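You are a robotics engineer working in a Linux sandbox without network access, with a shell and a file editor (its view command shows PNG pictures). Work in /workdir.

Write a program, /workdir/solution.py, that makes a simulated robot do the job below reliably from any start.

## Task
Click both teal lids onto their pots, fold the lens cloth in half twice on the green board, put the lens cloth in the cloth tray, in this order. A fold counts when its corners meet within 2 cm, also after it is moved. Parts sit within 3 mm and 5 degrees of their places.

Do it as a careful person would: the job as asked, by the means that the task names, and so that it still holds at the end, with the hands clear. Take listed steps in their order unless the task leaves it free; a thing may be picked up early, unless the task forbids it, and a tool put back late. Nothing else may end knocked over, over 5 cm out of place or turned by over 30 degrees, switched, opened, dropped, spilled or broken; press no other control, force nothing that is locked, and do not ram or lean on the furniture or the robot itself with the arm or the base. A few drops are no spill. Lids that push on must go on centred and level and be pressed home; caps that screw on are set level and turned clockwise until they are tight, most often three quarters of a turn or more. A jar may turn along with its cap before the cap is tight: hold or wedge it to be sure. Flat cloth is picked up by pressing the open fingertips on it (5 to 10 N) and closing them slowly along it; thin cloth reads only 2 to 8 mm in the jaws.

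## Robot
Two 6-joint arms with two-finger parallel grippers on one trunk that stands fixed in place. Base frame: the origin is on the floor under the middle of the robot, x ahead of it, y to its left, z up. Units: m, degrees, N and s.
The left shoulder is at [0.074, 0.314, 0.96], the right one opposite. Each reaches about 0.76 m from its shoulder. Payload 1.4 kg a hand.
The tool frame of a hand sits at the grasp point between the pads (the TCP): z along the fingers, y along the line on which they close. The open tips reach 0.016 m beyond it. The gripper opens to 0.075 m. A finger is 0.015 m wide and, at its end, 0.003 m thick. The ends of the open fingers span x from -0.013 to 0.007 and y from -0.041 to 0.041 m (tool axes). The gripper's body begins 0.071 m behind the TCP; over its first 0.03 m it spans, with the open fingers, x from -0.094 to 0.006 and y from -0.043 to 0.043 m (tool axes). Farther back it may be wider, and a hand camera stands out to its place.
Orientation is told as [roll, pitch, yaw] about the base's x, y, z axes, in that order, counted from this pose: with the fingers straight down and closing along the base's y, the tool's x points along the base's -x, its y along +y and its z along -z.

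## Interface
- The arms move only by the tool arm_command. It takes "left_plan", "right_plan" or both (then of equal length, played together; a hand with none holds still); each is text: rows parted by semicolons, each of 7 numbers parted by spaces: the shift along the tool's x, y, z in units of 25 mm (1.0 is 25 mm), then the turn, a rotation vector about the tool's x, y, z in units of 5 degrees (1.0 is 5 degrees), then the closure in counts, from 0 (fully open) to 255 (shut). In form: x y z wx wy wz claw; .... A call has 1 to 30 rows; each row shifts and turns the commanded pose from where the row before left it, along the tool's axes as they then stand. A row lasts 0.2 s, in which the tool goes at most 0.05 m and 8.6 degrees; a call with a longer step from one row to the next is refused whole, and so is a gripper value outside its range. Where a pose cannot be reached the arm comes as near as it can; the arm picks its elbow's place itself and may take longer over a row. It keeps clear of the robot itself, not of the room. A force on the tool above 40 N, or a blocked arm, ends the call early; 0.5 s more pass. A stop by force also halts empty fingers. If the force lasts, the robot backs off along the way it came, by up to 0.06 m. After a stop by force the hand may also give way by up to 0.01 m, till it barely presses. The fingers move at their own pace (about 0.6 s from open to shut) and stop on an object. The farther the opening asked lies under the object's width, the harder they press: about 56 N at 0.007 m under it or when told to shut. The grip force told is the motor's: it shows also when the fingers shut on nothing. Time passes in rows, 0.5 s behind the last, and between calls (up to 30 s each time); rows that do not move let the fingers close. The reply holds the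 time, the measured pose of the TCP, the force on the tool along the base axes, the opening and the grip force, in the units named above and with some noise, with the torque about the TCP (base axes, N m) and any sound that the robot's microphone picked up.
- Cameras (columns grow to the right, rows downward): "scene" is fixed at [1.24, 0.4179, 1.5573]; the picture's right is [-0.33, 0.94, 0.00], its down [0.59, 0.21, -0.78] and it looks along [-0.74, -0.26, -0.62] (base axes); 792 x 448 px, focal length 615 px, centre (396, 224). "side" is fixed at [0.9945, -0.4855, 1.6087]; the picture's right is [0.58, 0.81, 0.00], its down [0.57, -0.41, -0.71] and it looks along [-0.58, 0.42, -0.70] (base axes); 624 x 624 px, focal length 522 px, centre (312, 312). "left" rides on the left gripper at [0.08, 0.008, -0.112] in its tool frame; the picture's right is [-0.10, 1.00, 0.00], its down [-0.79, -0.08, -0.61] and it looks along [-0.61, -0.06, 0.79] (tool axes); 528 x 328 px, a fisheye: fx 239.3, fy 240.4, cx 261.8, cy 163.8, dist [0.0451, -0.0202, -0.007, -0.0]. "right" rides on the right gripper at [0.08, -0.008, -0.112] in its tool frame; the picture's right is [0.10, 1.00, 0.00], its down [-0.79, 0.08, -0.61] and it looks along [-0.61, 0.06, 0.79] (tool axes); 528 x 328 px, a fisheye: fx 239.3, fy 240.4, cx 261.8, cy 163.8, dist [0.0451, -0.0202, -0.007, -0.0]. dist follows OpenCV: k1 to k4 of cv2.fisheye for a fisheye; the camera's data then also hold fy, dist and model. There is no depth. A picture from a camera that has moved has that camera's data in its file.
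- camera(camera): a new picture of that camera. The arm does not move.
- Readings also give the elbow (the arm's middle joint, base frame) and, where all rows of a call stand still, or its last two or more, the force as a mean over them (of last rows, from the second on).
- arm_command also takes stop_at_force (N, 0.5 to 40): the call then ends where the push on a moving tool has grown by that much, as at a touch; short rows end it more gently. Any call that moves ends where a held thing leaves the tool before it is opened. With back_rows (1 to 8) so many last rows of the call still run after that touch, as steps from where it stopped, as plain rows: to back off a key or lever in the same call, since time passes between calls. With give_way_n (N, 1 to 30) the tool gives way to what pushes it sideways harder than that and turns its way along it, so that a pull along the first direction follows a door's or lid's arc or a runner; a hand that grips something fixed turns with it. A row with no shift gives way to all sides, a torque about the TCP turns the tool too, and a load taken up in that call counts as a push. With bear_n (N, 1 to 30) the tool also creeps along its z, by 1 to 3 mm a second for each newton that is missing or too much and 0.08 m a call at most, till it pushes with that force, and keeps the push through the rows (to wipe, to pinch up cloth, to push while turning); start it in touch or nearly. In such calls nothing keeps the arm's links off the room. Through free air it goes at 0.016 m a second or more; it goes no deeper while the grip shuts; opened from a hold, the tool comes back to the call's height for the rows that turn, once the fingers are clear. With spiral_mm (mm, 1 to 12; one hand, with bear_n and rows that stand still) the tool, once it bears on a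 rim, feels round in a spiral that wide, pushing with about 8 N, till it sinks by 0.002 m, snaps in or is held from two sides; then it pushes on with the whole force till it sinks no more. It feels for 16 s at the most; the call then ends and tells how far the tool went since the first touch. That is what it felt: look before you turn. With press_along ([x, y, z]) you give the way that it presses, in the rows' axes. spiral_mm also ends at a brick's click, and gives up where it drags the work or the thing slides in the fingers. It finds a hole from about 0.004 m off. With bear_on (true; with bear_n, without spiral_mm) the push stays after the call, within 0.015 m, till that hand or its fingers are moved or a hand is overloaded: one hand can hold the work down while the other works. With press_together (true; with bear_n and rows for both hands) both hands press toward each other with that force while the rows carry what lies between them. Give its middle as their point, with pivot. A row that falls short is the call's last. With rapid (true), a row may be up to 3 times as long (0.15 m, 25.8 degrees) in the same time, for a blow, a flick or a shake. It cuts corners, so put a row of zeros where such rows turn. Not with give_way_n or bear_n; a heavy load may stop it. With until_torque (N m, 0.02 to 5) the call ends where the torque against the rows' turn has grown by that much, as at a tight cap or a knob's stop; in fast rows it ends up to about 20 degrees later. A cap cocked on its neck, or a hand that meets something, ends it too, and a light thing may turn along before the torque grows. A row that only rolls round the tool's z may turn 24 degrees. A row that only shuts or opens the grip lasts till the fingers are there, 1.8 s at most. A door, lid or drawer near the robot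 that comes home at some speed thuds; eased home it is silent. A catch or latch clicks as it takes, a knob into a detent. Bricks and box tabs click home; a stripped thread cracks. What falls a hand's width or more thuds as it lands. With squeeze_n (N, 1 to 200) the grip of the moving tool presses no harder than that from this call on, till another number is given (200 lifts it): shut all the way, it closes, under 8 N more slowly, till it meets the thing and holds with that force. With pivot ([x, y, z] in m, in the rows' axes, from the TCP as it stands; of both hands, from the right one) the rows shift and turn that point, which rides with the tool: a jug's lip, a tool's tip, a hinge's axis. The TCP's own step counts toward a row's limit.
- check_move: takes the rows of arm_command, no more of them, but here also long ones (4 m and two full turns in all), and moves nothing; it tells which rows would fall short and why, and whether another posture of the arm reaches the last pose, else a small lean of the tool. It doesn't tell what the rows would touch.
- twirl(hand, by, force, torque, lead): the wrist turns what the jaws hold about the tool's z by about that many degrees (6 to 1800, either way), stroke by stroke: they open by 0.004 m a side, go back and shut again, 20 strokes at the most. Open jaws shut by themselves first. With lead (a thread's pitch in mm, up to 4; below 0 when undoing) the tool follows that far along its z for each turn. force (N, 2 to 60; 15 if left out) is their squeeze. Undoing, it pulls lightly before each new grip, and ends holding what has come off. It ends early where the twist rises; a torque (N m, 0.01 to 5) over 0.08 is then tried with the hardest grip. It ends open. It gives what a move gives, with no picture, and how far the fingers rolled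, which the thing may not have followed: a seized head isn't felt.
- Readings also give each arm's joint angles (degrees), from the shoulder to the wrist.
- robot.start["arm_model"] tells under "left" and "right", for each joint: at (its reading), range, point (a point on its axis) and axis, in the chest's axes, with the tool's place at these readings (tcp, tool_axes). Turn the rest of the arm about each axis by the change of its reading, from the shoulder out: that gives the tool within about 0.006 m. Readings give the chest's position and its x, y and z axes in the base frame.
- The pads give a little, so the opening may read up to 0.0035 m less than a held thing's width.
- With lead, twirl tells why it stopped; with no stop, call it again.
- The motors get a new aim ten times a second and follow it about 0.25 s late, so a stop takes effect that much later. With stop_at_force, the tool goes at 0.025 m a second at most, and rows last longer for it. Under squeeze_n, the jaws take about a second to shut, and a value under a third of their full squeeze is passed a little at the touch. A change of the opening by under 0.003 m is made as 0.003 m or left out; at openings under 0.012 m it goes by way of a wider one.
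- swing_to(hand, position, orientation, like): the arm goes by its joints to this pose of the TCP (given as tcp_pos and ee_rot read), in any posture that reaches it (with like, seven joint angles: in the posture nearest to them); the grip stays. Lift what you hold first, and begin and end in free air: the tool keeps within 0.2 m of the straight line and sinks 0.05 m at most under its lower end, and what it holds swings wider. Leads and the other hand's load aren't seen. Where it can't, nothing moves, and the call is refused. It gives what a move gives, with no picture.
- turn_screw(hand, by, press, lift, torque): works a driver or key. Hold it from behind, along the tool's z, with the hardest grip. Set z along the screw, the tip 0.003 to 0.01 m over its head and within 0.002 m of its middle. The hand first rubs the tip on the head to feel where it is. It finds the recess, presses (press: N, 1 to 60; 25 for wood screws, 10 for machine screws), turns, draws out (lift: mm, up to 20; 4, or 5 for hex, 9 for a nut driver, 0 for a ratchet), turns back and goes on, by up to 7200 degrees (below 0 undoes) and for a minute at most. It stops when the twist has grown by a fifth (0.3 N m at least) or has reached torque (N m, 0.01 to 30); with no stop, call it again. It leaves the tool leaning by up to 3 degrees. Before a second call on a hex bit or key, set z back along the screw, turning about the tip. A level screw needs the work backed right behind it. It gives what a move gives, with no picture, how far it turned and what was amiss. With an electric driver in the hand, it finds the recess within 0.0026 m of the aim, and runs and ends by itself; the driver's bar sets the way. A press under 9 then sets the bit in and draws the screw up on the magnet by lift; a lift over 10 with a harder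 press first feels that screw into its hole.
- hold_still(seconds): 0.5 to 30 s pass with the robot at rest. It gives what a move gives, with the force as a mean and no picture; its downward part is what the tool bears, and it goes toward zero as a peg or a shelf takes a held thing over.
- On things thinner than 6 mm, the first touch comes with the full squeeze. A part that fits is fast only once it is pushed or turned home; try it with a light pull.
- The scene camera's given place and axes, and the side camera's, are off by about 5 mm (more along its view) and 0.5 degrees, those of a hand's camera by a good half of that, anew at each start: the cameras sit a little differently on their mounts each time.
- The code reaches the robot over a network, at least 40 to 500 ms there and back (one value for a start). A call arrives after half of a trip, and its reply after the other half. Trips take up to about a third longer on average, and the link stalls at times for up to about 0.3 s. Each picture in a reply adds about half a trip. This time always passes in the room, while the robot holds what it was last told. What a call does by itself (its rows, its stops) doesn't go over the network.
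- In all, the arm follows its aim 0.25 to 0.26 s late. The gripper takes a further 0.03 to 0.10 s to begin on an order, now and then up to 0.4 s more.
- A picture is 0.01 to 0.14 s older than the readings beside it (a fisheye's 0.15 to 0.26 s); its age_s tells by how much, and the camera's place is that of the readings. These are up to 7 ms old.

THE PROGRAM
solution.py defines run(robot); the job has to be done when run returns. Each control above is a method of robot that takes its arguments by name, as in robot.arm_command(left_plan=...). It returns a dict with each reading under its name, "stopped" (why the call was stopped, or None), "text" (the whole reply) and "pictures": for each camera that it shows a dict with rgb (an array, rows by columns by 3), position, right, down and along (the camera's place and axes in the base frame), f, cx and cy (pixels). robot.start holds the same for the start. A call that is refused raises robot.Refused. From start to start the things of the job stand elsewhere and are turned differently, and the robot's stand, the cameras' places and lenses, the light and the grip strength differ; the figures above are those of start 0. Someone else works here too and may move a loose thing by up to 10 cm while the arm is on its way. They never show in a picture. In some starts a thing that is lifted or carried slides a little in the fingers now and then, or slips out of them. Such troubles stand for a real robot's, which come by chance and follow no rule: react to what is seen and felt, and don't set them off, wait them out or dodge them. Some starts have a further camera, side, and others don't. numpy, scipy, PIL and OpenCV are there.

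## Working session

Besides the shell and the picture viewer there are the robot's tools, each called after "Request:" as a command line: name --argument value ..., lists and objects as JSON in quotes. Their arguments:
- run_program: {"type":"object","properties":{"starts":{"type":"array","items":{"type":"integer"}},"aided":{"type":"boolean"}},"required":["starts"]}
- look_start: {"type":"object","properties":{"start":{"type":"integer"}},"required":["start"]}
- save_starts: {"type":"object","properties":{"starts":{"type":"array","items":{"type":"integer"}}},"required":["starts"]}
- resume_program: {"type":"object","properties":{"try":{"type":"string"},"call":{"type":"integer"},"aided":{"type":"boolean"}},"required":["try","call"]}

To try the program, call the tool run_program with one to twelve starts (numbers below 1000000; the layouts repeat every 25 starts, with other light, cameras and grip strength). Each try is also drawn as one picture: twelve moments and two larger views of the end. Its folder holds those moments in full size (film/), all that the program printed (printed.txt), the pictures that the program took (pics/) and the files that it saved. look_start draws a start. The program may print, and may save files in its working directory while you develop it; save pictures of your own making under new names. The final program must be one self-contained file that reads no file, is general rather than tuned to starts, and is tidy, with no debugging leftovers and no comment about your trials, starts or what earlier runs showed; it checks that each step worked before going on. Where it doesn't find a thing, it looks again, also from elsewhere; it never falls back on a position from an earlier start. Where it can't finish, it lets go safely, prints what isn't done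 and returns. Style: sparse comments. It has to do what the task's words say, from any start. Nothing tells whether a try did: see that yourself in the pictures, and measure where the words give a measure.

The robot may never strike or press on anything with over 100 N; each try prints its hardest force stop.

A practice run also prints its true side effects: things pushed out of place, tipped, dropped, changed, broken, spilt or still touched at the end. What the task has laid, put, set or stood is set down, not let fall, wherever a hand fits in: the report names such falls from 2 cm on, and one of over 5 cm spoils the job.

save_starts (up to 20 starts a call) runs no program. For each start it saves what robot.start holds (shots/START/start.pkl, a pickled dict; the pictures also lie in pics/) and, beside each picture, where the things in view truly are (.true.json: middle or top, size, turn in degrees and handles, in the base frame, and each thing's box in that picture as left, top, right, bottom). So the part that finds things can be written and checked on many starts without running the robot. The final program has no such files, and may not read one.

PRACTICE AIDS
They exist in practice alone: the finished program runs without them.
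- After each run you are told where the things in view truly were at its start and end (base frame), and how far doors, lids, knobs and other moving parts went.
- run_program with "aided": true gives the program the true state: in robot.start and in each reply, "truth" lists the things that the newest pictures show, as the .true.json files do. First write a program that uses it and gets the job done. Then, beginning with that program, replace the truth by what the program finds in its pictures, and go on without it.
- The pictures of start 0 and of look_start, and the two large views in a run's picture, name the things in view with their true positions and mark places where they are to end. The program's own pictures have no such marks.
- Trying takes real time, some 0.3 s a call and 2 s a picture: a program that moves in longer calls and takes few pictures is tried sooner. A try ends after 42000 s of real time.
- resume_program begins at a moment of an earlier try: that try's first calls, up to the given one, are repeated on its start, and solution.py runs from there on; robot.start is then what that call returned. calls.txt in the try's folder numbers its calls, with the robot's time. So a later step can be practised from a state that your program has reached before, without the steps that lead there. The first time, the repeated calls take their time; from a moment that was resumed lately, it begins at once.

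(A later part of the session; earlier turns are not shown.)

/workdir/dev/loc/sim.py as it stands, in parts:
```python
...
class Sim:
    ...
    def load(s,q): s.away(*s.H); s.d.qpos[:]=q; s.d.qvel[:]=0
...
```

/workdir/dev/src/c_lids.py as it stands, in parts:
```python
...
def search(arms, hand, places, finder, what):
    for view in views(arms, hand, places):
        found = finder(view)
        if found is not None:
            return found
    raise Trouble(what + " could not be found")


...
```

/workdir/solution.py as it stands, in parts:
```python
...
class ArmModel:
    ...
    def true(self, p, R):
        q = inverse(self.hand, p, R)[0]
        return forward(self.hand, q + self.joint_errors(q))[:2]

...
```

```bash
cd /workdir/dev; cat src/a_geo.py
```

```text
"""Click both lids onto their pots, spread and fold the lens cloth twice, and lay it in its tray."""
import re
from itertools import combinations

import cv2
import numpy as np
from scipy import ndimage
from scipy.optimize import least_squares
from scipy.spatial.transform import Rotation

HANDS = ("left", "right")
OTHER = {"left": "right", "right": "left"}

# Sizes of the bench and of the things on it, in metres.
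TABLE_Z = 0.750
BOARD_Z = 0.762
BOARD_HALF = np.array([0.17, 0.18])

# The arm's geometry; the fingertips are given in the tool frame.
BASE = {"left": np.array([0.06, 0.3, 0.96]), "right": np.array([0.06, -0.3, 0.96])}
SHOULDER, UPPER_ARM, FOREARM, WRIST, ELBOW_ZERO = 0.02, 0.264, 0.2522, 0.074, 13.77
TOOL = np.array([0.044, 0.0, 0.1667])
TIP = np.array([-0.003, 0.0, 0.016])
FULL_WIDTH = 0.075
STIFFNESS = np.array([80, 80, 80, 10, 10, 10])  # N m a radian

UP = np.array([0.0, 0.0, 1.0])
DOWN = np.diag([-1.0, 1.0, -1.0])


class Trouble(Exception):
    """A step could not be done."""


# ---------------------------------------------------------------- geometry

def vec(*values):
    return np.array(values, float)


def norm(v):
    return np.linalg.norm(v, axis=-1)


def unit(v):
    v = np.asarray(v, float)
    return v / (norm(v)[..., None] + 1e-12)


def at(xy, z):
    return vec(xy[0], xy[1], z)


def across(v):
    return vec(-v[1], v[0])


def bearing(v):
    return np.degrees(np.arctan2(v[1], v[0]))


def toward(degrees):
    return vec(np.cos(np.radians(degrees)), np.sin(np.radians(degrees)))


def wrap(degrees, period=360):
    return (degrees + period / 2) % period - period / 2


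def rot_exp(v):
    return Rotation.from_rotvec(v).as_matrix()


def rot_log(R):
    return Rotation.from_matrix(R).as_rotvec()


def rot_x(degrees):
    c, s = toward(degrees)
    return np.array([[1, 0, 0], [0, c, -s], [0, s, c]])


def rot_y(degrees):
    c, s = toward(degrees)
    return np.array([[c, 0, s], [0, 1, 0], [-s, 0, c]])


def rot_z(degrees):
    c, s = toward(degrees)
    return np.array([[c, -s, 0], [s, c, 0], [0, 0, 1]])


def nearest_rotation(M):
    u, _, v = np.linalg.svd(np.asarray(M, float))
    return u @ v


def aim(yaw, tilt=0.0):
    """Tool axes with level jaws, the fingers leaning by tilt from straight down toward yaw."""
    return rot_z(yaw) @ rot_y(-tilt) @ DOWN


def heading(hand, p):
    return bearing(np.asarray(p)[:2] - BASE[hand][:2])


def forward(hand, q):
    """TCP pose for the joints (heading, shoulder, elbow, pitch, side, roll), and the links' ends."""
    joints = [vec(SHOULDER, 0, 0)]
    for length, angle in ((UPPER_ARM, q[1]), (FOREARM, q[1] + q[2] - ELBOW_ZERO), (WRIST, q[1] + q[2] + q[3])):
        c, s = toward(angle)
        joints.append(joints[-1] + length * vec(s, 0, c))
    turn = rot_z(q[0])
    joints = BASE[hand] + np.array(joints) @ turn.T
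    R = turn @ rot_y(q[1] + q[2] + q[3] - 180) @ rot_x(q[4]) @ rot_z(-q[5]) @ DOWN
    return joints[-1] + R @ TOOL, R, joints


def inverse(hand, p, R):
    """Joints for a TCP pose, and how much farther the arm could stretch."""
    w = p - R @ TOOL - BASE[hand]
    turn = np.arctan2(w[1], w[0])
    out, side = vec(np.cos(turn), np.sin(turn), 0), vec(-np.sin(turn), np.cos(turn), 0)
    pitch = np.arctan2(R[:, 2] @ out, R[2, 2]) % (2 * np.pi)
    lean = np.arcsin(np.clip(R[:, 2] @ side, -1, 1))
    r, u = w @ out - SHOULDER - WRIST * np.sin(pitch), w[2] - WRIST * np.cos(pitch)
    span = np.hypot(r, u)
    bend = np.arccos(np.clip((span ** 2 - UPPER_ARM ** 2 - FOREARM ** 2) / (2 * UPPER_ARM * FOREARM), -1, 1))
    shoulder = np.arctan2(r, u) - np.arctan2(FOREARM * np.sin(bend), UPPER_ARM + FOREARM * np.cos(bend))
    axis = UP * np.sin(pitch) - out * np.cos(pitch)
    roll = np.arctan2(R[:, 1] @ axis, -R[:, 0] @ axis)
    q = np.degrees([turn, shoulder, bend, pitch - shoulder - bend, lean, roll])
    return q + vec(0, 0, ELBOW_ZERO, -ELBOW_ZERO, 0, 0), UPPER_ARM + FOREARM - span


def leeway(hand, p, R):
    """Least distance from a limit of the arm, in degrees or millimetres; below 0 is out of reach."""
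    q, slack = inverse(hand, p, R)
    return min(slack * 1000 - 15, 112 - q[1], 168 - q[2], 84 - abs(q[3]), 82 - abs(q[4]), 110 - abs(q[5]))


def with_tip_at(p, R):
    return p - R @ TIP, R


def pushing(hand, p, R, force):
    """The pose to ask of the soft joints so that fingertips resting in this pose push with that force."""
    if not np.any(force):
        return p, R
    q = inverse(hand, p, R)[0]
    tips = np.array([P + Q @ TIP for P, Q, _ in (forward(hand, q + d) for d in 0.01 * np.eye(7, 6))])
    levers = (tips[:6] - tips[6]) / np.radians(0.01)
    return forward(hand, q + np.degrees(levers @ force / STIFFNESS))[:2]


def between(a, b, t):
    return a[0] + (b[0] - a[0]) * t, a[1] @ rot_exp(rot_log(a[1].T @ b[1]) * t)


def rows_needed(a, b, step, turn):
    angle = np.degrees(norm(rot_log(a[1].T @ b[1])))
    return max(1, int(np.ceil(max(norm(b[0] - a[0]) / step, angle / turn))))


class ArmModel:
    """Maps what the motors read to where the hand and its camera truly are."""

    # Joint offsets (degrees), sag (degrees a metre of lever), camera shift (mm), camera turn (degrees).
    USUAL = vec(0, 0, 0, 0, 0, 0, 1.8, 1.5, 2.2, 0, 0, 0, 0, 0, 0)
    SPREAD = vec(1.5, 1.5, 2, 3, 3, 4, 1, 1, 1, 2.5, 2.5, 2.5, 0.25, 0.25, 0.25)

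    def __init__(self, hand, start):
        self.hand = hand
        self.errors = self.USUAL.copy()
        model, picture = start["arm_model"][hand], View(start["pictures"][hand])
        p, R = np.add(model["tcp"], start["chest position"]), nearest_rotation(np.transpose(model["tool_axes"]))
        self.mount = R.T @ (picture.p - p), R.T @ picture.R

    def joint_errors(self, q):
        p, R, joints = forward(self.hand, q)
        out = toward(q[0])
        shoulder, elbow, wrist, load = (x[:2] @ out for x in (*joints[:3], p - 0.1 * R[:, 2]))
        levers = vec((elbow + load) / 2 - shoulder, load - elbow, load - wrist)
        return self.errors[:6] + np.r_[0, self.errors[6:9] * levers, 0, 0]

    def true(self, p, R):
        q = inverse(self.hand, p, R)[0]
        return forward(self.hand, q + self.joint_errors(q))[:2]

    def read(self, p, R):
        q = inverse(self.hand, p, R)[0]
        return forward(self.hand, q - self.joint_errors(q))[:2]

    def camera_mount(self):
        return self.mount[0] + self.errors[9:12] / 1000, rot_exp(np.radians(self.errors[12:])) @ self.mount[1]

    def true_tool(self, camera_p, camera_R):
        R = camera_R @ self.mount[1].T
        return self.true(camera_p - R @ self.mount[0], R)

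    def true_camera(self, camera_p, camera_R):
        p, R = self.true_tool(camera_p, camera_R)
        shift, turn = self.camera_mount()
        return p + R @ shift, R @ turn


# ---------------------------------------------------------------- pictures

class View:
    """A picture with its camera."""

    def __init__(self, picture):
        self.rgb = np.ascontiguousarray(picture["rgb"])
        self.height, self.width = self.rgb.shape[:2]
        self.p = np.array(picture["position"], float)
        self.R = nearest_rotation(np.transpose([picture["right"], picture["down"], picture["along"]]))
        self.told = self.p, self.R
        self.focal = vec(picture["f"], picture.get("fy", picture["f"]))
        self.centre = vec(picture["cx"], picture["cy"]) - 0.5
        self.fisheye = picture.get("model") == "fisheye"
        self.dist = np.array(picture.get("dist", np.zeros(4)), float)
        self.tool = None

    def bend(self, angle):
        q, k = angle * angle, self.dist
        return angle * (1 + q * (k[0] + q * (k[1] + q * (k[2] + q * k[3]))))

    def pixel(self, points):
        X = (np.asarray(points, float) - self.p) @ self.R
        if not self.fisheye:
            return X[..., :2] / np.maximum(X[..., 2:], 1e-3) * self.focal + self.centre
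        r = norm(X[..., :2]) + 1e-12
        scale = self.bend(np.minimum(np.arctan2(r, X[..., 2]), 1.45)) / r
        return X[..., :2] * scale[..., None] * self.focal + self.centre

    def own_rays(self, pixels):
        m = (np.asarray(pixels, float) - self.centre) / self.focal
        if not self.fisheye:
            return unit(np.concatenate([m, np.ones_like(m[..., :1])], -1))
        r = np.minimum(norm(m), 1.35) + 1e-12
        angle = r
        for _ in range(8):
            angle = angle + r - self.bend(angle)
        return np.concatenate([unit(m) * np.sin(angle)[..., None], np.cos(angle)[..., None]], -1)

    def rays(self, pixels):
        return self.own_rays(pixels) @ self.R.T

    def on_level(self, pixels, z):
        d = self.rays(pixels)
        return self.p + d * ((z - self.p[2]) / np.minimum(d[..., 2], -1e-3))[..., None]

    def inside(self, pixels, border=2):
        ok = np.all((pixels >= border) & (pixels <= vec(self.width, self.height) - 1 - border), -1)
        return ok & (norm((pixels - self.centre) / self.focal) < 1.08) if self.fisheye else ok

    def sample(self, image, pixels):
        pixels = np.asarray(pixels)
        return ndimage.map_coordinates(image, [pixels[..., 1], pixels[..., 0]], order=1, mode="nearest")

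    def smooth(self, sigma=0.7):
        return cv2.GaussianBlur(self.rgb.astype(np.float32), (0, 0), sigma)


def hues(image):
    """Log ratios of green to red and of blue to green."""
    logs = np.log(np.asarray(image, np.float32) + 6)
    return logs[..., 1] - logs[..., 0], logs[..., 2] - logs[..., 1]


class Plan:
    """A level grid on which pictures are redrawn as seen from straight above."""

    def __init__(self, low, high, cell):
        self.low, self.cell = np.asarray(low, float), cell
        self.shape = tuple(np.ceil((np.asarray(high) - self.low) / cell).astype(int)[::-1])
        self.xy = self.place(np.indices(self.shape)[::-1].transpose(1, 2, 0))

    def place(self, cells):
        return self.low + np.asarray(cells) * self.cell

    def index(self, xy):
        return (np.asarray(xy) - self.low) / self.cell

    def draw(self, view, image, z):
        pixels = view.pixel(np.dstack([self.xy, np.zeros(self.shape) + z])).astype(np.float32)
        return cv2.remap(image, pixels, None, cv2.INTER_LINEAR), view.inside(pixels)


def blobs(mask, least):
    """Connected parts of a mask with at least so many cells, the largest first."""
    count, labels, stats, _ = cv2.connectedComponentsWithStats(mask.astype(np.uint8))
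    order = sorted(range(1, count), key=lambda k: -stats[k, 4])
    return [labels == k for k in order if stats[k, 4] >= least]


def outline(mask):
    return max(cv2.findContours(mask.astype(np.uint8), cv2.RETR_EXTERNAL, cv2.CHAIN_APPROX_NONE)[0], key=len)[:, 0]


def disc(radius):
    return cv2.getStructuringElement(cv2.MORPH_ELLIPSE, (2 * radius + 1, 2 * radius + 1))


def opened(mask, radius):
    return cv2.morphologyEx(mask.astype(np.uint8), cv2.MORPH_OPEN, disc(radius)) > 0


def closed(mask, radius):
    return cv2.morphologyEx(mask.astype(np.uint8), cv2.MORPH_CLOSE, disc(radius)) > 0


def edge_points(view, mask, level, reach=4):
    """Sub-pixel outline of a mask where level falls, with the colours inside and outside of it."""
    points = outline(mask).astype(float)
    along = unit(np.roll(points, -4, 0) - np.roll(points, 4, 0))
    outward = np.c_[-along[:, 1], along[:, 0]]
    steps = np.arange(-reach, reach + 0.01, 0.25)
    profile = view.sample(level, points[:, None] + steps[:, None] * outward[:, None])
    middle = (profile[:, :4].mean(1) + profile[:, -4:].mean(1)) / 2
    i, n = np.maximum((profile < middle[:, None]).argmax(1), 1), np.arange(len(points))
    part = np.clip((profile[n, i - 1] - middle) / (profile[n, i - 1] - profile[n, i] + 1e-9), 0, 1)
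    points = points + outward * (steps[i - 1] + 0.25 * part)[:, None]
    image = view.smooth()
    inner, outer = (np.stack([view.sample(image[..., k], points + s * reach * outward) for k in range(3)], -1)
                    for s in (-1, 1))
    keep = view.inside(points, reach)
    return points[keep], inner[keep], outer[keep]
```

```bash
cd /workdir/dev; cat src/c_lids.py; cat st.py cn.sh v.py t56.py
```

```text
# ---------------------------------------------------------------- finding lids, pots and the tray

LID_RADIUS, LID_HEIGHT = 0.026, 0.013
POT_RADIUS, POT_Z, POT_GAP = 0.0222, 0.798, 0.080
LOOSE_Z, HOME_Z = TABLE_Z + LID_HEIGHT, 0.803
LEFT_SIDE = Plan((0.25, -0.2), (0.78, 0.6), 0.002)


class Tray(Board):
    half = vec(0.115, 0.115)
    floor, rim = 0.754, 0.770


def stencil(plan, reach):
    size = int(reach / plan.cell)
    return (np.indices((2 * size + 1,) * 2)[::-1].transpose(1, 2, 0) - size) * plan.cell


def mean_under(image, weights):
    return cv2.filter2D(np.asarray(image, np.float32), -1, weights / np.abs(weights).sum(),
                        borderType=cv2.BORDER_CONSTANT)


def find_tray(view):
    """The square that is grey within and wood without."""
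    image, seen = BENCH.draw(view, view.smooth(), 0.76)
    grey, offsets = np.clip(hues(image)[1], -0.35, 0.0) * seen, stencil(BENCH, 0.2)
    best, tray = 0.12, None
    for yaw in range(-45, 45, 3):
        beyond = Tray((0, 0), yaw).beyond(offsets)
        bands = [((low < beyond) & (beyond < high)) * 1.0 for low, high in ((-0.025, 0), (0, 0.02))]
        shares = [mean_under(seen, band) for band in bands]
        inner, outer = (mean_under(grey, band) / (share + 0.05) for band, share in zip(bands, shares))
        score = (inner - outer) * (np.minimum(*shares) > 0.5) * (inner > -0.15) * (BENCH.xy[..., 1] > 0.15)
        if score.max() > best:
            best, tray = score.max(), Tray(BENCH.xy.reshape(-1, 2)[score.argmax()], yaw)
    return tray


def round_tops(view, z, radius, coloured):
    """Middles of the plain round tops of that size and colour at height z, the clearest first."""
    image, seen = LEFT_SIDE.draw(view, view.smooth(), z)
    offsets = stencil(LEFT_SIDE, radius + 0.006)
    ring = np.exp(-((norm(offsets) - radius) / LEFT_SIDE.cell) ** 2)
    core = (norm(offsets) < radius - 0.005) * 1.0
    gx, gy = (cv2.Sobel(np.log(image + 6), -1, *order) / 8 * seen[..., None] for order in ((1, 0), (0, 1)))
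    xx, xy, yy = ((a * b).sum(-1) for a, b in ((gx, gx), (gx, gy), (gy, gy)))
    energy = xx + yy + 0.003
    nx, ny = unit(offsets).transpose(2, 0, 1)
    edges = mean_under((xx - yy) / energy, ring * (nx * nx - ny * ny)) + mean_under(2 * xy / energy, ring * nx * ny)
    score = (edges * 2 / np.pi - mean_under(1 - 0.003 / energy, core)) * seen * coloured(*hues(mean_under(image, core)))
    tops = (score == ndimage.maximum_filter(score, 19)) & (score > 0.34)
    return list(LEFT_SIDE.xy[tops][np.argsort(-score[tops])])


def lids_in(view, z=LOOSE_Z):
    return round_tops(view, z, LID_RADIUS, lambda a, b: a > 0.15)


def pots_in(view):
    return round_tops(view, POT_Z, POT_RADIUS, lambda a, b: (np.abs(a) < 0.17) & (b > -0.22))


def fit_round(view, top, axes, radius, height, spread):
    """Fit a short cylinder's rims to edges; returns its top's middle, its axes and the share of rim found.

    spread tells how far it may lie from the guess along its three axes (m) and about its first two (radians).
    """
    image = view.smooth(0.6)
    outward = np.c_[toward(np.arange(0, 360, 4)).T, np.zeros(90)]
    facing = outward[outward[:, :2] @ unit((axes.T @ (view.p - top))[:2]) > (0.4 if height else 1)]
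    own = np.r_[radius * outward, radius * facing - height * UP]
    ahead = own + 0.001 * np.cross(UP, np.r_[outward, facing])

    def pose(x):
        return top + axes @ (x[:3] * spread[:3]), axes @ rot_exp(np.r_[x[3:] * spread[3:], 0])

    def pixels(x, points=own):
        p, R = pose(x)
        return view.pixel(p + points @ R.T)

    x = np.zeros(5)
    for reach in (6, 4, 2.5, 2):
        guess, steps = pixels(x), np.arange(-reach, reach + 0.01, 0.25)
        normal = unit(pixels(x, ahead) - guess)[:, ::-1] * vec(-1, 1)
        lines, half = guess[:, None] + steps[:, None] * normal[:, None], 0.5 * normal[:, None]
        slope = norm(np.stack([view.sample(image[..., k], lines + half) - view.sample(image[..., k], lines - half)
                               for k in range(3)], -1))
        nearest = steps[(slope * np.exp(-0.5 * (steps / reach) ** 2)).argmax(1)]
        slope *= np.abs(steps - nearest[:, None]) < 0.8
        offset = steps[slope.argmax(1)]
        found = (np.abs(offset) < reach - 0.1) & (slope.max(1) > 3) & view.inside(guess)

        def misses(x):
            return (((pixels(x) - guess) * normal).sum(1) - offset) * found

        x = least_squares(lambda x: np.r_[reach / 4 * np.arctan(4 * misses(x) / reach), 0.7 * x], x).x
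    return (*pose(x), np.mean(found & (np.abs(misses(x)) < 0.8)))


def close_up(view, near, z, lid):
    """Top of the lid or bare pot that a hand's picture shows nearest to where it was thought to be."""
    size = (LID_RADIUS, LID_HEIGHT) if lid else (POT_RADIUS, 0)
    for xy in sorted(lids_in(view, z) if lid else pots_in(view), key=lambda xy: norm(xy - near)):
        top, _, share = fit_round(view, at(xy, z), np.eye(3), *size, vec(0.008, 0.008, 0.005, 0.01, 0.01))
        if share > 0.6 and abs(top[2] - z) < 0.016 and norm(xy - near) < 0.15:
            return top if lid else view.on_level(view.pixel(top), z)
    return None


def views(arms, hand, places):
    """Pictures from the fixed cameras with the hand out of their way, then from the hand over these places."""
    arms.park(hand)
    for name in arms.fixed:
        yield arms.look(name)
    for xy in places:
        arms.swing({hand: overhead(arms, hand, at(xy, TABLE_Z), 0.32)}, rest=2)
        yield arms.look(hand)


def overhead(arms, hand, target, height):
    """A pose in reach from which the hand's camera sees target from as straight above as it can."""
    shift, turn = arms.models[hand].camera_mount()
    now, clear = inverse(hand, *arms.aimed(hand))[0], unit(vec(0, -0.38, 1))
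    own = np.c_[vec(1, 0, 0), np.cross(clear, vec(1, 0, 0)), clear]
    for back in np.arange(0, 0.5, 0.03):
        eye = target + at(-back * toward(heading(hand, target)), height)
        along, poses = unit(target - eye), []
        for yaw in range(-180, 180, 15):
            right = unit(np.cross(at(toward(yaw), 0), along))
            R = np.c_[right, np.cross(along, right), along] @ own.T @ turn.T
            if leeway(hand, eye - R @ shift, R) > 2:
                poses.append((eye - R @ shift, R))
        if poses:
            return min(poses, key=lambda pose: np.abs(inverse(hand, *pose)[0] - now).max())
    raise Trouble("a place to be looked at is out of reach")


LEFT_PLACES = [(0.47, 0.2), (0.42, 0.35), (0.45, 0.05), (0.6, 0.25), (0.47, 0.5)]


def search(arms, hand, places, finder, what):
    for view in views(arms, hand, places):
        found = finder(view)
        if found is not None:
            return found
    raise Trouble(what + " could not be found")


# ---------------------------------------------------------------- putting the lids on

class Lids:
    """Takes each lid with the left hand, leaning as far as its pot's distance asks, and presses it home."""

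    hand = "left"
    OPEN = 0.068

    def __init__(self, arms, board):
        self.arms, self.board = arms, board
        self.set_on, self.pressed = 0, []
        self.holder = self.taken_from = None

    def run(self):
        for _ in range(12):
            bare, covered, loose = self.survey()
            if len(covered) < len(self.pressed):
                self.pressed = [xy for xy in self.pressed if any(norm(xy - p) < 0.03 for p in covered)]
            if len(covered) > len(self.pressed):
                self.press_again(max(covered, key=lambda xy: sum(norm(xy - p) for p in self.pressed)))
            elif bare:
                tilt = self.tilt_for(bare[0])
                top = at(loose[0], self.board.height(loose[0]) + LID_HEIGHT)
                held = self.take(top, tilt, bare + covered + loose[1:])
                if held:
                    self.put_on(held, bare[0], tilt)
            else:
                return
        raise Trouble("a lid would not go onto its pot")

    def reaches(self, pot, tilt, margin):
        R = aim(heading(self.hand, pot), tilt)
        return all(leeway(self.hand, *self.over(at(pot, z), R)) > margin for z in (HOME_Z, HOME_Z + 0.075))

    def tilt_for(self, pot):
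        return next((tilt for tilt in range(20, 40, 2) if self.reaches(pot, tilt, 4)), 40)

    def survey(self):
        """The bare pots, the farthest first, the covered pots and the loose lids."""
        def doubt(pair):
            (a, lid_a), (b, lid_b) = pair
            moved = 0 if self.holder is None else norm((a + b) / 2 - self.holder)
            off = abs(norm(a - b) - POT_GAP)
            return off + moved + 0.02 * (lid_a + lid_b) + (off > 0.008) + (lid_a + lid_b > self.set_on)

        pots = None
        for view in views(self.arms, self.hand, LEFT_PLACES):
            tops = [(xy, False) for xy in pots_in(view)] + [(xy, True) for xy in lids_in(view, HOME_Z)]
            pots = min((pair for pair in combinations(tops, 2) if doubt(pair) < 0.2), key=doubt, default=pots)
            if pots:
                bare, covered = ([xy for xy, lid in pots if lid == wanted] for wanted in (False, True))
                loose = [xy for xy in lids_in(view) if all(
                    norm(view.on_level(view.pixel(at(xy, LOOSE_Z)), HOME_Z)[:2] - p) > 0.03 for p in covered)]
                if loose or not bare:
                    self.holder = np.mean(bare + covered, 0)
                    return sorted(bare, key=lambda xy: -norm(xy - BASE[self.hand][:2])), covered, loose
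        raise Trouble("a lid or its pot could not be found")

    @staticmethod
    def over(top, R):
        """Pose of the hand about a lid with that top, the fingers' ends just above its lower rim."""
        sunk = 0.005 * -R[2, 2] + 0.008 * abs(R[2, 0])
        return top + UP * (max(sunk - 0.0045, 0) - LID_HEIGHT / 2) - R @ vec(-0.001, 0, 0.011), R

    def free_aim(self, top, tilt, others):
        """Axes in reach that keep the fingers and the camera off the neighbours."""
        def merit(twist):
            p, R = self.over(top, aim(heading(self.hand, top) + twist, tilt))
            gaps = [0.012]
            for part, size in (((0, 0.04, 0.01), 0.006), ((0, -0.04, 0.01), 0.006), ((0.08, 0, -0.112), 0.04)):
                point = p + R @ part
                if point[2] - size < HOME_Z:
                    gaps += [norm(point[:2] - xy) - LID_RADIUS - size for xy in others]
                if point[2] - size < BOARD_Z and self.board.beyond(top) > 0:
                    gaps.append(self.board.beyond(point) - size)
            reach = min(leeway(self.hand, p + UP * rise, R) for rise in (0, 0.08))
            return min(reach, 1) + 1000 * min(gaps) - abs(twist) / 40

        return aim(heading(self.hand, top) + max(range(-90, 91, 15), key=merit), tilt)

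    def take(self, top, tilt, others):
        """Grip a lid; returns its top's middle and its axes in the tool frame."""
        arms, hand = self.arms, self.hand
        for _ in range(3):
            R = self.free_aim(top, tilt, others)
            arms.swing({hand: (*self.over(top + 0.08 * UP, R), self.OPEN)}, rest=2)
            seen = close_up(arms.look(hand), top[:2], top[2], lid=True)
            if seen is None:
                return None
            moved, top = norm(seen - top) > 0.02, seen
            if moved:
                continue
            arms.go(hand, self.over(top + 0.02 * UP, R), step=0.03, rest=1)
            seen = close_up(arms.look(hand), top[:2], top[2], lid=True)
            if seen is not None and norm(seen - top) < 0.01:
                break
            arms.go(hand, self.over(top + 0.08 * UP, R))
        else:
            return None
        top = self.taken_from = seen
        arms.settle({hand: self.over(top + 0.015 * UP, R)}, 0.002, 1)
        arms.go(hand, self.over(top, R), step=0.01, rest=1)
        p, Q = arms.pose(hand)
        say_hand(arms, hand, 'at lid'); arms.robot.say('   off', mm(p - self.over(top, R)[0]))  # DEBUG
        arms.grip({hand: 0.0}, squeeze_n=38)
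        arms.go(hand, self.over(top + 0.03 * UP, R), self.over(at(top, 0.865), R), step=0.025, rest=1)
        if self.holding():
            return Q.T @ (top - p) * vec(1, 0, 1), Q.T @ rot_z(bearing(Q[:, 1]) - 90)
        arms.grip({hand: self.OPEN})
        return None

    def holding(self):
        return 0.044 < self.arms.width(self.hand) < 0.056

    def in_hand(self, view, held):
        """Where the lid sits in the fingers now; it may have slid."""
        p, R = view.tool
        fits = []
        for shift in ((0, 0, 0), (4, 0, 0), (-4, 0, 0), (0, 0, 4), (0, 0, -4), (9, 0, 0), (-9, 0, 0)):
            fits.append(fit_round(view, p + R @ (held[0] + held[1] @ shift / 1000), R @ held[1], LID_RADIUS,
                                  LID_HEIGHT, vec(0.003, 0.003, 0.003, 0.01, 0.1)))
            if fits[-1][2] > 0.7:
                break
        top, axes, share = max(fits, key=lambda fit: fit[2])
        self.arms.robot.say('   in hand', mm(held[0]), mm(R.T @ (top - p)), np.round(np.degrees(rot_log((R @ held[1]).T @ axes)), 1), round(share, 2), len(fits))  # DEBUG
        return (R.T @ (top - p), R.T @ axes) if share > 0.5 else held

    def put_on(self, held, pot, tilt):
        arms, hand = self.arms, self.hand
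        target = at(pot, POT_Z)

        def holding_at(rise):
            R = rot_z(heading(hand, target)) @ held[1].T
            return target + UP * (HOME_Z - POT_Z + rise) - R @ held[0], R

        for _ in range(5):
            arms.go(hand, holding_at(0.075), step=0.03, rest=2)
            if not self.holding():
                break
            view = arms.look(hand)
            held, seen = self.in_hand(view, held), close_up(view, target[:2], POT_Z, lid=False)
            if seen is None:
                target[:2] = self.find_pot_again(target)
                continue
            moved, target = norm(seen[:2] - target[:2]) > 0.015, seen
            if not self.reaches(target, tilt, -10):
                break
            if moved:
                continue
            arms.go(hand, holding_at(0.016), step=0.025, rest=1)
            arms.settle({hand: holding_at(0.014)}, 0.0007)
            arms.heard = ""
            arms.go(hand, holding_at(0), step=0.005)
            arms.press({hand: -4 * UP})
            p, R = arms.pose(hand)
            gap = (p + R @ held[0])[2] - holding_at(0)[0][2] - (holding_at(0)[1] @ held[0])[2]
            say_hand(arms, hand, 'set'); arms.robot.say('   gap', mm(gap), mm(p - holding_at(0)[0]), arms.robot.lids())  # DEBUG
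            if gap < 0.0045 and self.holding():
                self.press_home((12, 19))
                arms.grip({hand: self.OPEN - 0.004})
                arms.go(hand, holding_at(0.07), step=0.025)
                self.set_on += 1
                self.pressed += [target[:2]] * ("snap" in arms.heard)
                return
            arms.press({hand: 0})
        self.put_down(held)

    def find_pot_again(self, target):
        for name in self.arms.fixed:
            for xy in pots_in(self.arms.look(name)):
                if norm(xy - target[:2]) < 0.15:
                    return xy
        return target[:2] - 0.03 * toward(heading(self.hand, target))

    def press_home(self, forces):
        """Press in steps till the lid snaps; leaning a little with the fingers spares the soft wrist."""
        arms, hand = self.arms, self.hand
        along = unit(-UP + np.clip(-arms.pose(hand)[1][:, 0][2] - 0.18, 0, 0.2) * at(toward(heading(hand, arms.tip(hand))), 0))
        for force in forces:
            stopped = arms.press({hand: force * along}, pace=2, rest=2)
            say_hand(arms, hand, f'press {force} {arms.heard}')  # DEBUG
            if stopped or "snap" in arms.heard:
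                break
        arms.press({hand: 0}, pace=4)

    def press_again(self, pot):
        """A lid that lies on its pot, but was not heard to click, is pressed from above."""
        arms, hand = self.arms, self.hand
        R = aim(heading(hand, pot), self.tilt_for(pot))
        arms.swing({hand: (*self.over(at(pot, HOME_Z + 0.075), R), self.OPEN)})
        top = close_up(arms.look(hand), pot, HOME_Z, lid=True)
        if top is None or norm(top[:2] - pot) > 0.03:
            return
        arms.heard = ""
        arms.go(hand, (*with_tip_at(top + 0.03 * UP, R), 0.02), with_tip_at(top + 0.006 * UP, R), step=0.015)
        arms.settle({hand: with_tip_at(top + 0.006 * UP, R)}, 0.002, 1)
        self.press_home((19, 25, 31, 37))
        arms.go(hand, with_tip_at(top + 0.06 * UP, R))
        if "snap" not in arms.heard:
            print("A lid was pressed as hard as is safe, but no click was heard.")
        self.pressed.append(pot)

    def put_down(self, held):
        """Set a lid that would not go on back where it lay."""
        arms, hand = self.arms, self.hand
        if self.holding():
            top = self.taken_from
            R = rot_z(heading(hand, top)) @ held[1].T
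            arms.go(hand, (at(top, 0.87) - R @ held[0], R), (top - R @ held[0], R), step=0.025, rest=1)
        arms.grip({hand: self.OPEN})
        p, R = arms.aimed(hand)
        arms.go(hand, (at(p, 0.87), R))
import sys,glob,re
for a in sys.argv[2:]:
  for f in sorted(glob.glob(f'/workdir/runs/{int(a):03}_start*/notes.txt'),key=lambda f:int(f.split('start')[1].split('/')[0].split('_')[0])):
    s=f.split('start')[1].split('/')[0]; L=open(f).read().splitlines()
    if sys.argv[1]=='-':
        out=[]
        for l in L:
            m=re.match(r'\[(\d+)\] t(\d+) +(\w+)(.*)',l)
            if not m: continue
            n,t,k,r=m.groups()
            if k=='lids': out.append(f'lids@{t}'+('' if len(re.findall(r'79[67]\], 0',r))==2 else '!!'))
            elif k=='calibrated' and 'False' in r: out.append('CAL!!')
            elif k=='SLIP': out.append(f'X[{n}]'+r.split('[[')[0].strip().replace('the cloth ','')[:22]+'|')
            elif k=='pinch': out.append('p' if float(r.split()[-1])>.0005 else 'm')
            elif k in('trail','triangle','flat','fetch'): out.append({'trail':'T','triangle':'^','flat':'F','fetch':'fetch'}[k])
            elif k=='CRASH': out.append('CRASH')
            elif k=='layed': out.append('l')
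            elif k=='half': p=re.search(r'pairs (\[.*?\]) (\[.*?\])',r); out.append('H%d'%max(sum(x*x for x in eval(q))**.5 for q in p.groups())+f'[{n}]')
            elif k in('quarter','tray') and 'GAP' in r: out.append(k[0].upper()*(1+(k=='tray'))+re.search(r'GAP (\d+)',r)[1]+f'[{n}]'+'|'*(k=='tray'))
        print(f'{s:>4}',re.sub(r'(?<=[pmT^F]) (?=[pmT^F]\b|[T^] )','',' '.join(out)),'t',L[-1].split()[1] if L else '')
    else:
        for l in L:
            if re.search(sys.argv[1],l): print(f'{int(a)}_{s}',l[:230])
#!/bin/bash
# cn.sh regex run starts-regex : compact notes, one line per start
python3 /workdir/dev/st.py "$1" $2 | grep -E "^[0-9]+_(${3:-[0-9_]+}) " | sed -e 's/^[0-9]*_//' -e 's/ t[0-9][0-9]* */ /' -e 's/ [lr]:w[0-9.]*//g' -e 's/runs\[[^]]*\]//g' -e 's/ wx\[[^]]*\] wy\[[^]]*\]//' -e 's/ \[\[.*\]\]//' -e 's/ shift.*\] w/ w/' -e 's/\. *[-0-9]*\. *[-0-9]*\.\]//' -e 's/, /,/g' -e "${S:-s/ open [0-9.]*//}" | cut -c1-${C:-140} | awk '$1!=p{printf "\n%s:",$1; p=$1} {$1=""; printf "%s;", $0}' | cut -c1-${L:-1800}; echo
import os; os.environ.setdefault('MODS','a_geo b_robot c_lids d_see f_cloth')
exec(open('/workdir/dev/dl.py').read())
def pics(run):
    out=[]; f=open(f'/workdir/runs/{run}/pics.pkl','rb')
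    while True:
        try: n,c,d=pickle.load(f)
        except Exception: return out
        d['rgb']=cv2.imdecode(d['rgb'],1)[...,::-1].copy(); out.append((n,c,mkview(d)))
def logs(run): return {d['n']:d for d in map(json.loads,open(f'/workdir/runs/{run}/log.jsonl'))}
def boardof(run): return Board(*pickle.load(open(f'/workdir/runs/{run}/board.pkl','rb')))
def rn(a): r,s=a.split('_'); return f'{int(r):03}_start{s}'
if __name__=='__main__':
    # v.py mode cols size RUN_START:n,n,a-b ...   mode: raw | top (cloth map from above) | crop
    mode,cols,S=sys.argv[1],int(sys.argv[2]),int(sys.argv[3]); ims=[]
    for a in sys.argv[4:]:
        run,ns=a.split(':'); run=rn(run); L=logs(run); B=boardof(run); P=pics(run); want=[]
        for t in ns.split(','):
            if '-' in t: lo,hi=map(int,t.split('-')); want+=[p for p in P if lo<=p[0]<=hi]
            else: want.append([p for p in P if p[0]<=int(t)][-1])
        for n,c,v in want:
            T=[t for t in L[n]['truth'] if t['name']=='lens cloth']; W=float(os.environ.get('W',.5))
            if mode=='raw': im=cv2.resize(v.rgb,None,fx=S/v.width,fy=S/v.width,interpolation=cv2.INTER_AREA)
            elif mode=='top':
                m=T[0]['centre'][:2] if T else B.centre; im,px=topimg(v,m,W/2,z=.762,cell=W/S)
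                try:
                    Sh=Shape([cloth_map(v,B)]); cv2.polylines(im,[px(Sh.rim)],True,(0,0,255),1)
                    for t in Sh.tips(): cv2.circle(im,tuple(px(t.place).tolist()),2,(255,255,255),-1)
                except Trouble: pass
                for j,p in enumerate(T[0]['own_corners'] if T else []): w=tuple(px(p).tolist()); cv2.circle(im,w,3,(255,0,0),1); cv2.putText(im,str(j),w,0,.45,(255,0,0),1)
            else:
                cc=np.array(T[0]['centre'])+vec(0,0,.01); u=v.pixel(cc); k=S/(W*v.focal[0]/norm(cc-v.p))
                if c in HANDS: u=v.pixel(v.tool[0]+v.tool[1]@TIP); k=S/float(os.environ.get("PX",400))
                o=vec(S/2,S*.42); im=cv2.warpAffine(v.rgb,np.c_[k*np.eye(2),o-k*u],(S,int(S*.8)),flags=cv2.INTER_CUBIC)
                for j,p in enumerate(T[0]['own_corners']): w=tuple(np.round((v.pixel(p)-u)*k+o).astype(int).tolist()); cv2.circle(im,w,3,(255,0,0),1); cv2.putText(im,str(j),w,0,.45,(255,0,0),1)
            ims.append(label(im,f'{run[1:].replace("start","")} {n} {c}'))
    grid(ims,min(cols,len(ims)),'/workdir/dev/s1.png')
import sys
exec(open('v.py').read().split("if __name__")[0])
for a in sys.argv[1:]:
    run,rg=a.split(':'); lo,hi=map(int,rg.split('-')); L=logs(rn(run)); B=boardof(rn(run)); last=None; out=[]
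    for n in range(lo,hi+1):
        d=L[n]; T=[t for t in d['truth'] if t['name']=='lens cloth']
        if d['call']!='camera' or not T: continue
        P=np.array(T[0]['own_corners']); P=np.c_[B.local(P),P[:,2]-BOARD_Z]
        if last is None: k=np.argsort(P[:,1])[2:]
        last=1; tcp=np.array([L[j]['left_tcp_pos'] for j in range(max(1,n-5),n) if 'left_tcp_pos' in L[j]][-1]); t=np.r_[B.local(tcp),tcp[2]-BOARD_Z]
        out.append(f"{n}:{mm(P[k]-t)}".replace(' ',''))
    print(run,*out)
```

```bash
cd /workdir/dev; python3 st.py - 131; L=1500 ./cn.sh 'first|trail|SLIP|triangle|flat|fetch|pinch|STOP' 131 '19|20'
```

```text
   0 lids@73 pTp^p X[107]stopped in row 7 (righ| pTTT X[155]no corner came out| t t295
   1 lids@148 pTTTp^pFFpp l l H20[199] Q23[234] Q23[241] X[242]the second fold is une| t t461
   3 lids@93 pTp^mpFFpp l H12[161] X[179]the fingers did not ge| t t310
   4 lids@92 mpTp^mpFFpmp l H8[195] Q24[230] Q24[237] TT17[268]| t t388
  12 lids@90 p X[82]stopped in row 11 (rig| pTT X[119]no corner came out| pTTTT X[173]no corner came out| t t340
  13 lids@156 pTp^pFFpp l l H6[195] Q17[230] Q17[237] TT12[270]| t t441
  15 lids@90 mpTp^pFFF X[137]did not spread flat| t t222
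  16 lids@148 pTp^m X[173]out of reach in row 1 | mpTp^pFFF X[257]did not spread flat| t t392
  19 lids@164 pTTTT X[174]no corner came out| t t294
  20 lids@81 pTTTT X[113]no corner came out| t t208
  21 lids@203 pTp^pFFmpp l l H2[260] Q108[294] Q108[301] TT108[334]| t t511
  24 lids@98 pTp^pFFpp l l H6[164] Q91[199] Q91[206] TT92[239]| t t372

19: [131] first tip[-146,-272] a88 c3:3 top 52; [141] pinch r yaw -99 tilt 0.0 w 0.0085; [148] trail tip[-49,62] a45 c1:28 dist336 top 46; [156] trail tip[-7,98] a53 c1:3 dist373 top 36; [164] trail tip[24,81] a23 c1:6 dist373 top 40; [172] trail tip[-200,-200] a68 c0:27 dist107 top 25; [174] SLIP no corner came out top 25;
20: [37] STOP stopped in row 6 (left hand): the held thing left the tool; the commanded pose is now the [0.0]; [70] first tip[-115,-231] a75 c3:4 top 43; [80] pinch r yaw -114 tilt 0.0 w 0.0018; [87] trail tip[-64,76] a48 c1:5 dist380 top 41; [95] trail tip[11,89] a44 c1:9 dist395 top 39; [103] trail tip[47,59] a40 c1:4 dist394 top 38; [111] trail tip[-223,-19] a82 c1:28 dist304 top 30; [113] SLIP no corner came out top 30;
```

```bash
cd /workdir/dev; W=.9 python3 v.py raw 4 400 131_19:147,155,163,171,174 131_20:86,94,102,110,113 131_12:100,140; ls /workdir/runs/131_start19/ /workdir/runs/131_start19/film
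```

```text
/workdir/runs/131_start19/:
board.pkl
calls.txt
film
film.png
log.jsonl
notes.txt
pics
pics.pkl
printed.txt
solution.py

/workdir/runs/131_start19/film:
00_0s.png
01_19s.png
02_47s.png
03_67s.png
04_89s.png
05_111s.png
06_141s.png
07_165s.png
08_188s.png
09_231s.png
10_258s.png
11_303s.png
```

View /workdir/dev/s1.png

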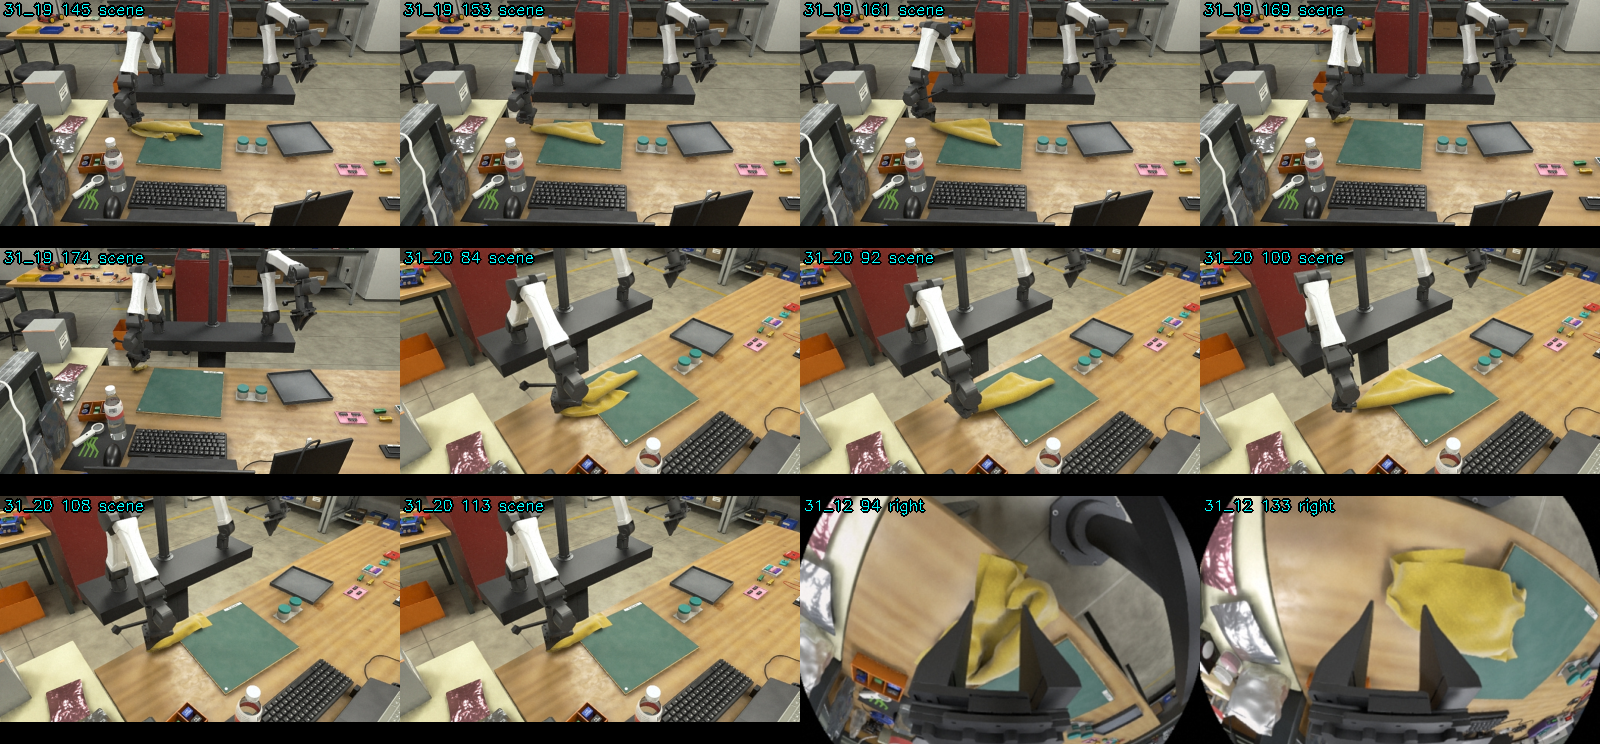

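```bash
cd /workdir/dev; ls /workdir/runs | grep -v '\.' | cut -d_ -f1 | uniq -c | awk '$1>=6{printf "%s:%s ",$2,$1}'; echo; cat > t57.py <<'E'
import glob,re,sys
rows=[]
for f in sorted(glob.glob('/workdir/runs/1[0-3][0-9]_start*/notes.txt')):
    run=f.split('/')[3]; cur=None
    for l in open(f):
        m=re.search(r'first tip\[.*?\] a(\d+) runs\[(\d+), (\d+)\] c(\d):(\d+)',l)
        if m: cur=dict(run=run.replace('start',''),c=int(m[4]),d=int(m[5]),a=int(m[1]),T=[],w=None,F=[],tri=None); rows.append(cur); continue
        if cur is None: continue
        m=re.search(r'pinch r.* w ([\d.]+)',l)
        if m and not cur['T']: cur['w']=float(m[1])
        m=re.search(r'trail tip\[.*?\] a(\d+) runs\[(\d+), (\d+)\] c(\d):(\d+) dist(\d+)',l)
        if m: cur['T'].append((int(m[1]),int(m[4]),int(m[5]),int(m[6])))
        m=re.search(r'triangle tip\[.*?\] a(\d+) runs\[(\d+), (\d+)\] c(\d):(\d+)',l)
        if m: cur['tri']=(int(m[1]),int(m[4]),int(m[5]))
        m=re.search(r'flat area ([\d.]+) across (\d+)',l)
        if m: cur['F'].append((float(m[1]),int(m[2])))
        if ' layed' in l or ' half ' in l: cur['ok']=1
for r in sorted([r for r in rows if r['T'] and int(r['run'][:3])>=int(sys.argv[1])],key=lambda r:r['c']%2):
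    print(r['run'],f"c{r['c']}:{r['d']} a{r['a']} w{r['w']*1000:.0f}",' '.join(f'a{a}/c{c}:{d}/{L}' for a,c,d,L in r['T']),'^',r['tri'],r['F'][-1:] ,'OK' if r.get('ok') else '')
E
python3 t57.py 125 | sed 's/, /,/g'
```

```text
082:12 085:12 086:12 130:12 131:12 
130_10 c0:22 a119 w2 a80/c2:4/309 a40/c2:4/328 a55/c2:10/304 a47/c2:6/309 ^ None [] 
130_23 c2:56 a106 w2 a81/c0:7/398 ^ (87,1,2) [(0.97,332)] 
130_7 c2:84 a91 w3 a99/c0:61/231 ^ None [] 
130_7 c0:24 a91 w2 a99/c2:42/294 a67/c2:20/326 ^ (104,3,13) [(0.71,307)] 
131_12 c2:6 a100 w2 a59/c0:9/321 a48/c0:9/255 ^ None [] 
131_12 c2:106 a104 w7 a69/c0:9/314 a68/c0:9/310 a57/c0:9/319 a97/c1:6/275 ^ None [] 
131_16 c2:2 a92 w8 a85/c0:3/320 ^ (98,3,3) [(0.52,273)] 
130_0 c3:7 a89 w2 a91/c1:1/382 ^ (89,2,2) [(0.93,313)] OK
130_10 c3:5 a74 w2 a92/c1:8/283 a89/c1:5/314 a90/c1:4/333 ^ (84,0,4) [(0.39,334)] 
130_12 c3:6 a86 w2 a97/c1:1/375 ^ (86,2,1) [(0.88,313)] OK
130_15 c3:3 a91 w2 a88/c1:4/376 ^ (88,2,3) [(0.92,320)] OK
130_17 c3:5 a80 w2 a94/c1:6/392 a90/c1:3/380 a82/c1:34/351 a87/c1:6/377 ^ None [] 
130_17 c3:9 a75 w2 a61/c1:24/365 a60/c1:9/288 a115/c1:18/298 a111/c1:36/324 ^ None [] 
130_2 c3:9 a81 w1 a87/c1:3/366 ^ (91,2,2) [(0.56,214)] 
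130_2 c1:95 a124 w2 a88/c3:3/246 ^ None [] 
130_2 c1:1 a94 w2 a89/c3:4/303 a83/c3:5/274 a84/c3:1/239 ^ None [] 
130_20 c3:2 a72 w2 a92/c1:3/328 ^ (94,2,2) [(0.9,315)] OK
130_21 c3:10 a91 w2 a70/c1:2/376 ^ (88,2,1) [(0.88,317)] OK
130_23 c3:8 a93 w2 a88/c1:3/363 ^ (76,2,3) [(0.92,313)] 
130_3 c3:3 a87 w2 a81/c1:42/369 ^ (95,2,2) [(0.9,318)] OK
130_4 c3:7 a86 w2 a49/c1:3/365 a50/c1:3/390 a79/c1:7/346 ^ (92,2,4) [(0.85,320)] OK
130_7 c3:1 a86 w2 a99/c1:2/382 ^ (167,2,38) [(0.28,52)] 
131_0 c3:7 a90 w2 a77/c1:6/375 ^ (87,2,1) [] 
131_0 c1:64 a122 w2 a55/c3:7/313 a56/c3:8/323 a121/c2:57/249 ^ None [] 
131_1 c3:4 a85 w6 a33/c1:6/370 a51/c1:13/374 a70/c1:19/350 ^ (133,0,9) [(0.89,324)] OK
131_13 c3:3 a90 w2 a93/c1:1/363 ^ (85,2,1) [(0.94,316)] OK
131_15 c3:2 a90 w2 a87/c1:4/328 ^ (87,2,3) [(0.88,321)] 
131_16 c3:3 a89 w2 a77/c1:10/355 ^ (93,2,2) [] 
131_19 c3:3 a88 w8 a45/c1:28/336 a53/c1:3/373 a23/c1:6/373 a68/c0:27/107 ^ None [] 
131_20 c3:4 a75 w2 a48/c1:5/380 a44/c1:9/395 a40/c1:4/394 a82/c1:28/304 ^ None [] 
131_21 c3:9 a90 w1 a97/c1:3/377 ^ (98,2,5) [(0.86,315)] OK
131_24 c3:5 a89 w2 a93/c1:5/346 ^ (87,2,2) [(0.9,324)] OK
131_3 c3:2 a87 w2 a86/c1:2/368 ^ (93,2,1) [(0.9,317)] OK
131_4 c3:6 a86 w2 a90/c1:26/360 ^ (83,2,5) [(0.87,328)] OK
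```

```bash
cd /workdir/dev; grep -n "rapid" src/*.py | cut -c1-220 | head; grep -n "^def \|^    def " src/g_s.py src/e_q.py src/e_q_old.py | cut -d: -f3 | sed 's/def //; s/(.*//' | tr '\n' ' '; grep -l rapid /workdir/runs/*/solution.py | cut -d/ -f4 | tr '\n' ' '; python3 -c "
import json
t=json.load(open('/workdir/shots/0/pics/000_scene.true.json')) if __import__('os').path.exists('/workdir/shots/0/pics/000_scene.true.json') else None
print([x for x in (t if isinstance(t,list) else t.get('things',t)) if 'cloth' in x['name']])"
```

```text
src/g_s.py:127:    return a.send(rows,rapid=True)
corners scoop3 slay rolled flip near_test drape2 redo up halve2 faces     low flip2 reheld fwd     taut pairs lays     taut shake shakes     taut relay     taut flip3 flip4     P push xfer spade     low sweep     low     outer away totray trials lifted side_gap sweep2     low     outer totray2 layin drag lay2 p2 rol faces2     low flip5 take2 endbox flip6 take3 hand_over     F hold lay3 p3 lay4 true_box edge_near seen_box ask shut saddle     V toe edge_from land rise under centre corners tent edge_line stair strip at_crease tent_c diamond prime on_ridge crease straddle lay2 scoop true_tray to_tray true_box edge_near scoop vee mline orbit ends direct slay seen_box rehang ridge mid2     V rl flip3 slay1 faces     say flip hard rolled ask scan shut under centre saddle     V scan     ok scan     ok 101_start3 102_start24 103_start24 104_start24 105_start24 106_start24 107_start24 108_start24 109_start24 110_start24 111_start24 112_start24 113_start24 114_start24 115_start24 116_start24 117_start24 118_start24 119_start24 120_start24 121_start24 122_start24 123_start24 124_start24 125_start24 126_start24 127_start24 128_start24 129_start24 [{'name': 'lens cloth', 'centre': [0.469, -0.308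, 0.77], 'corners': [[0.566, -0.263, 0.751], [0.36, -0.224, 0.751], [0.339, -0.34, 0.751], [0.468, -0.423, 0.751]], 'top_z': 0.808, 'own_corners': [[0.567, -0.278, 0.751], [0.519, -0.367, 0.751], [0.489, -0.356, 0.781], [0.36, -0.224, 0.751]], 'lies_open': 0.3, 'box': [142, 200, 251, 278]}, {'name': 'cloth tray', 'top': [0.45, 0.581, 0.754], 'size': [0.222, 0.222], 'yaw': -89.0}, {'name': 'cloth tray', 'centre': [0.45, 0.581, 0.76], 'size': [0.23, 0.23, 0.02], 'yaw': -89.0, 'tilt': 0, 'foot_top_z': [0.75, 0.77], 'box': [566, 278, 725, 419]}]
```

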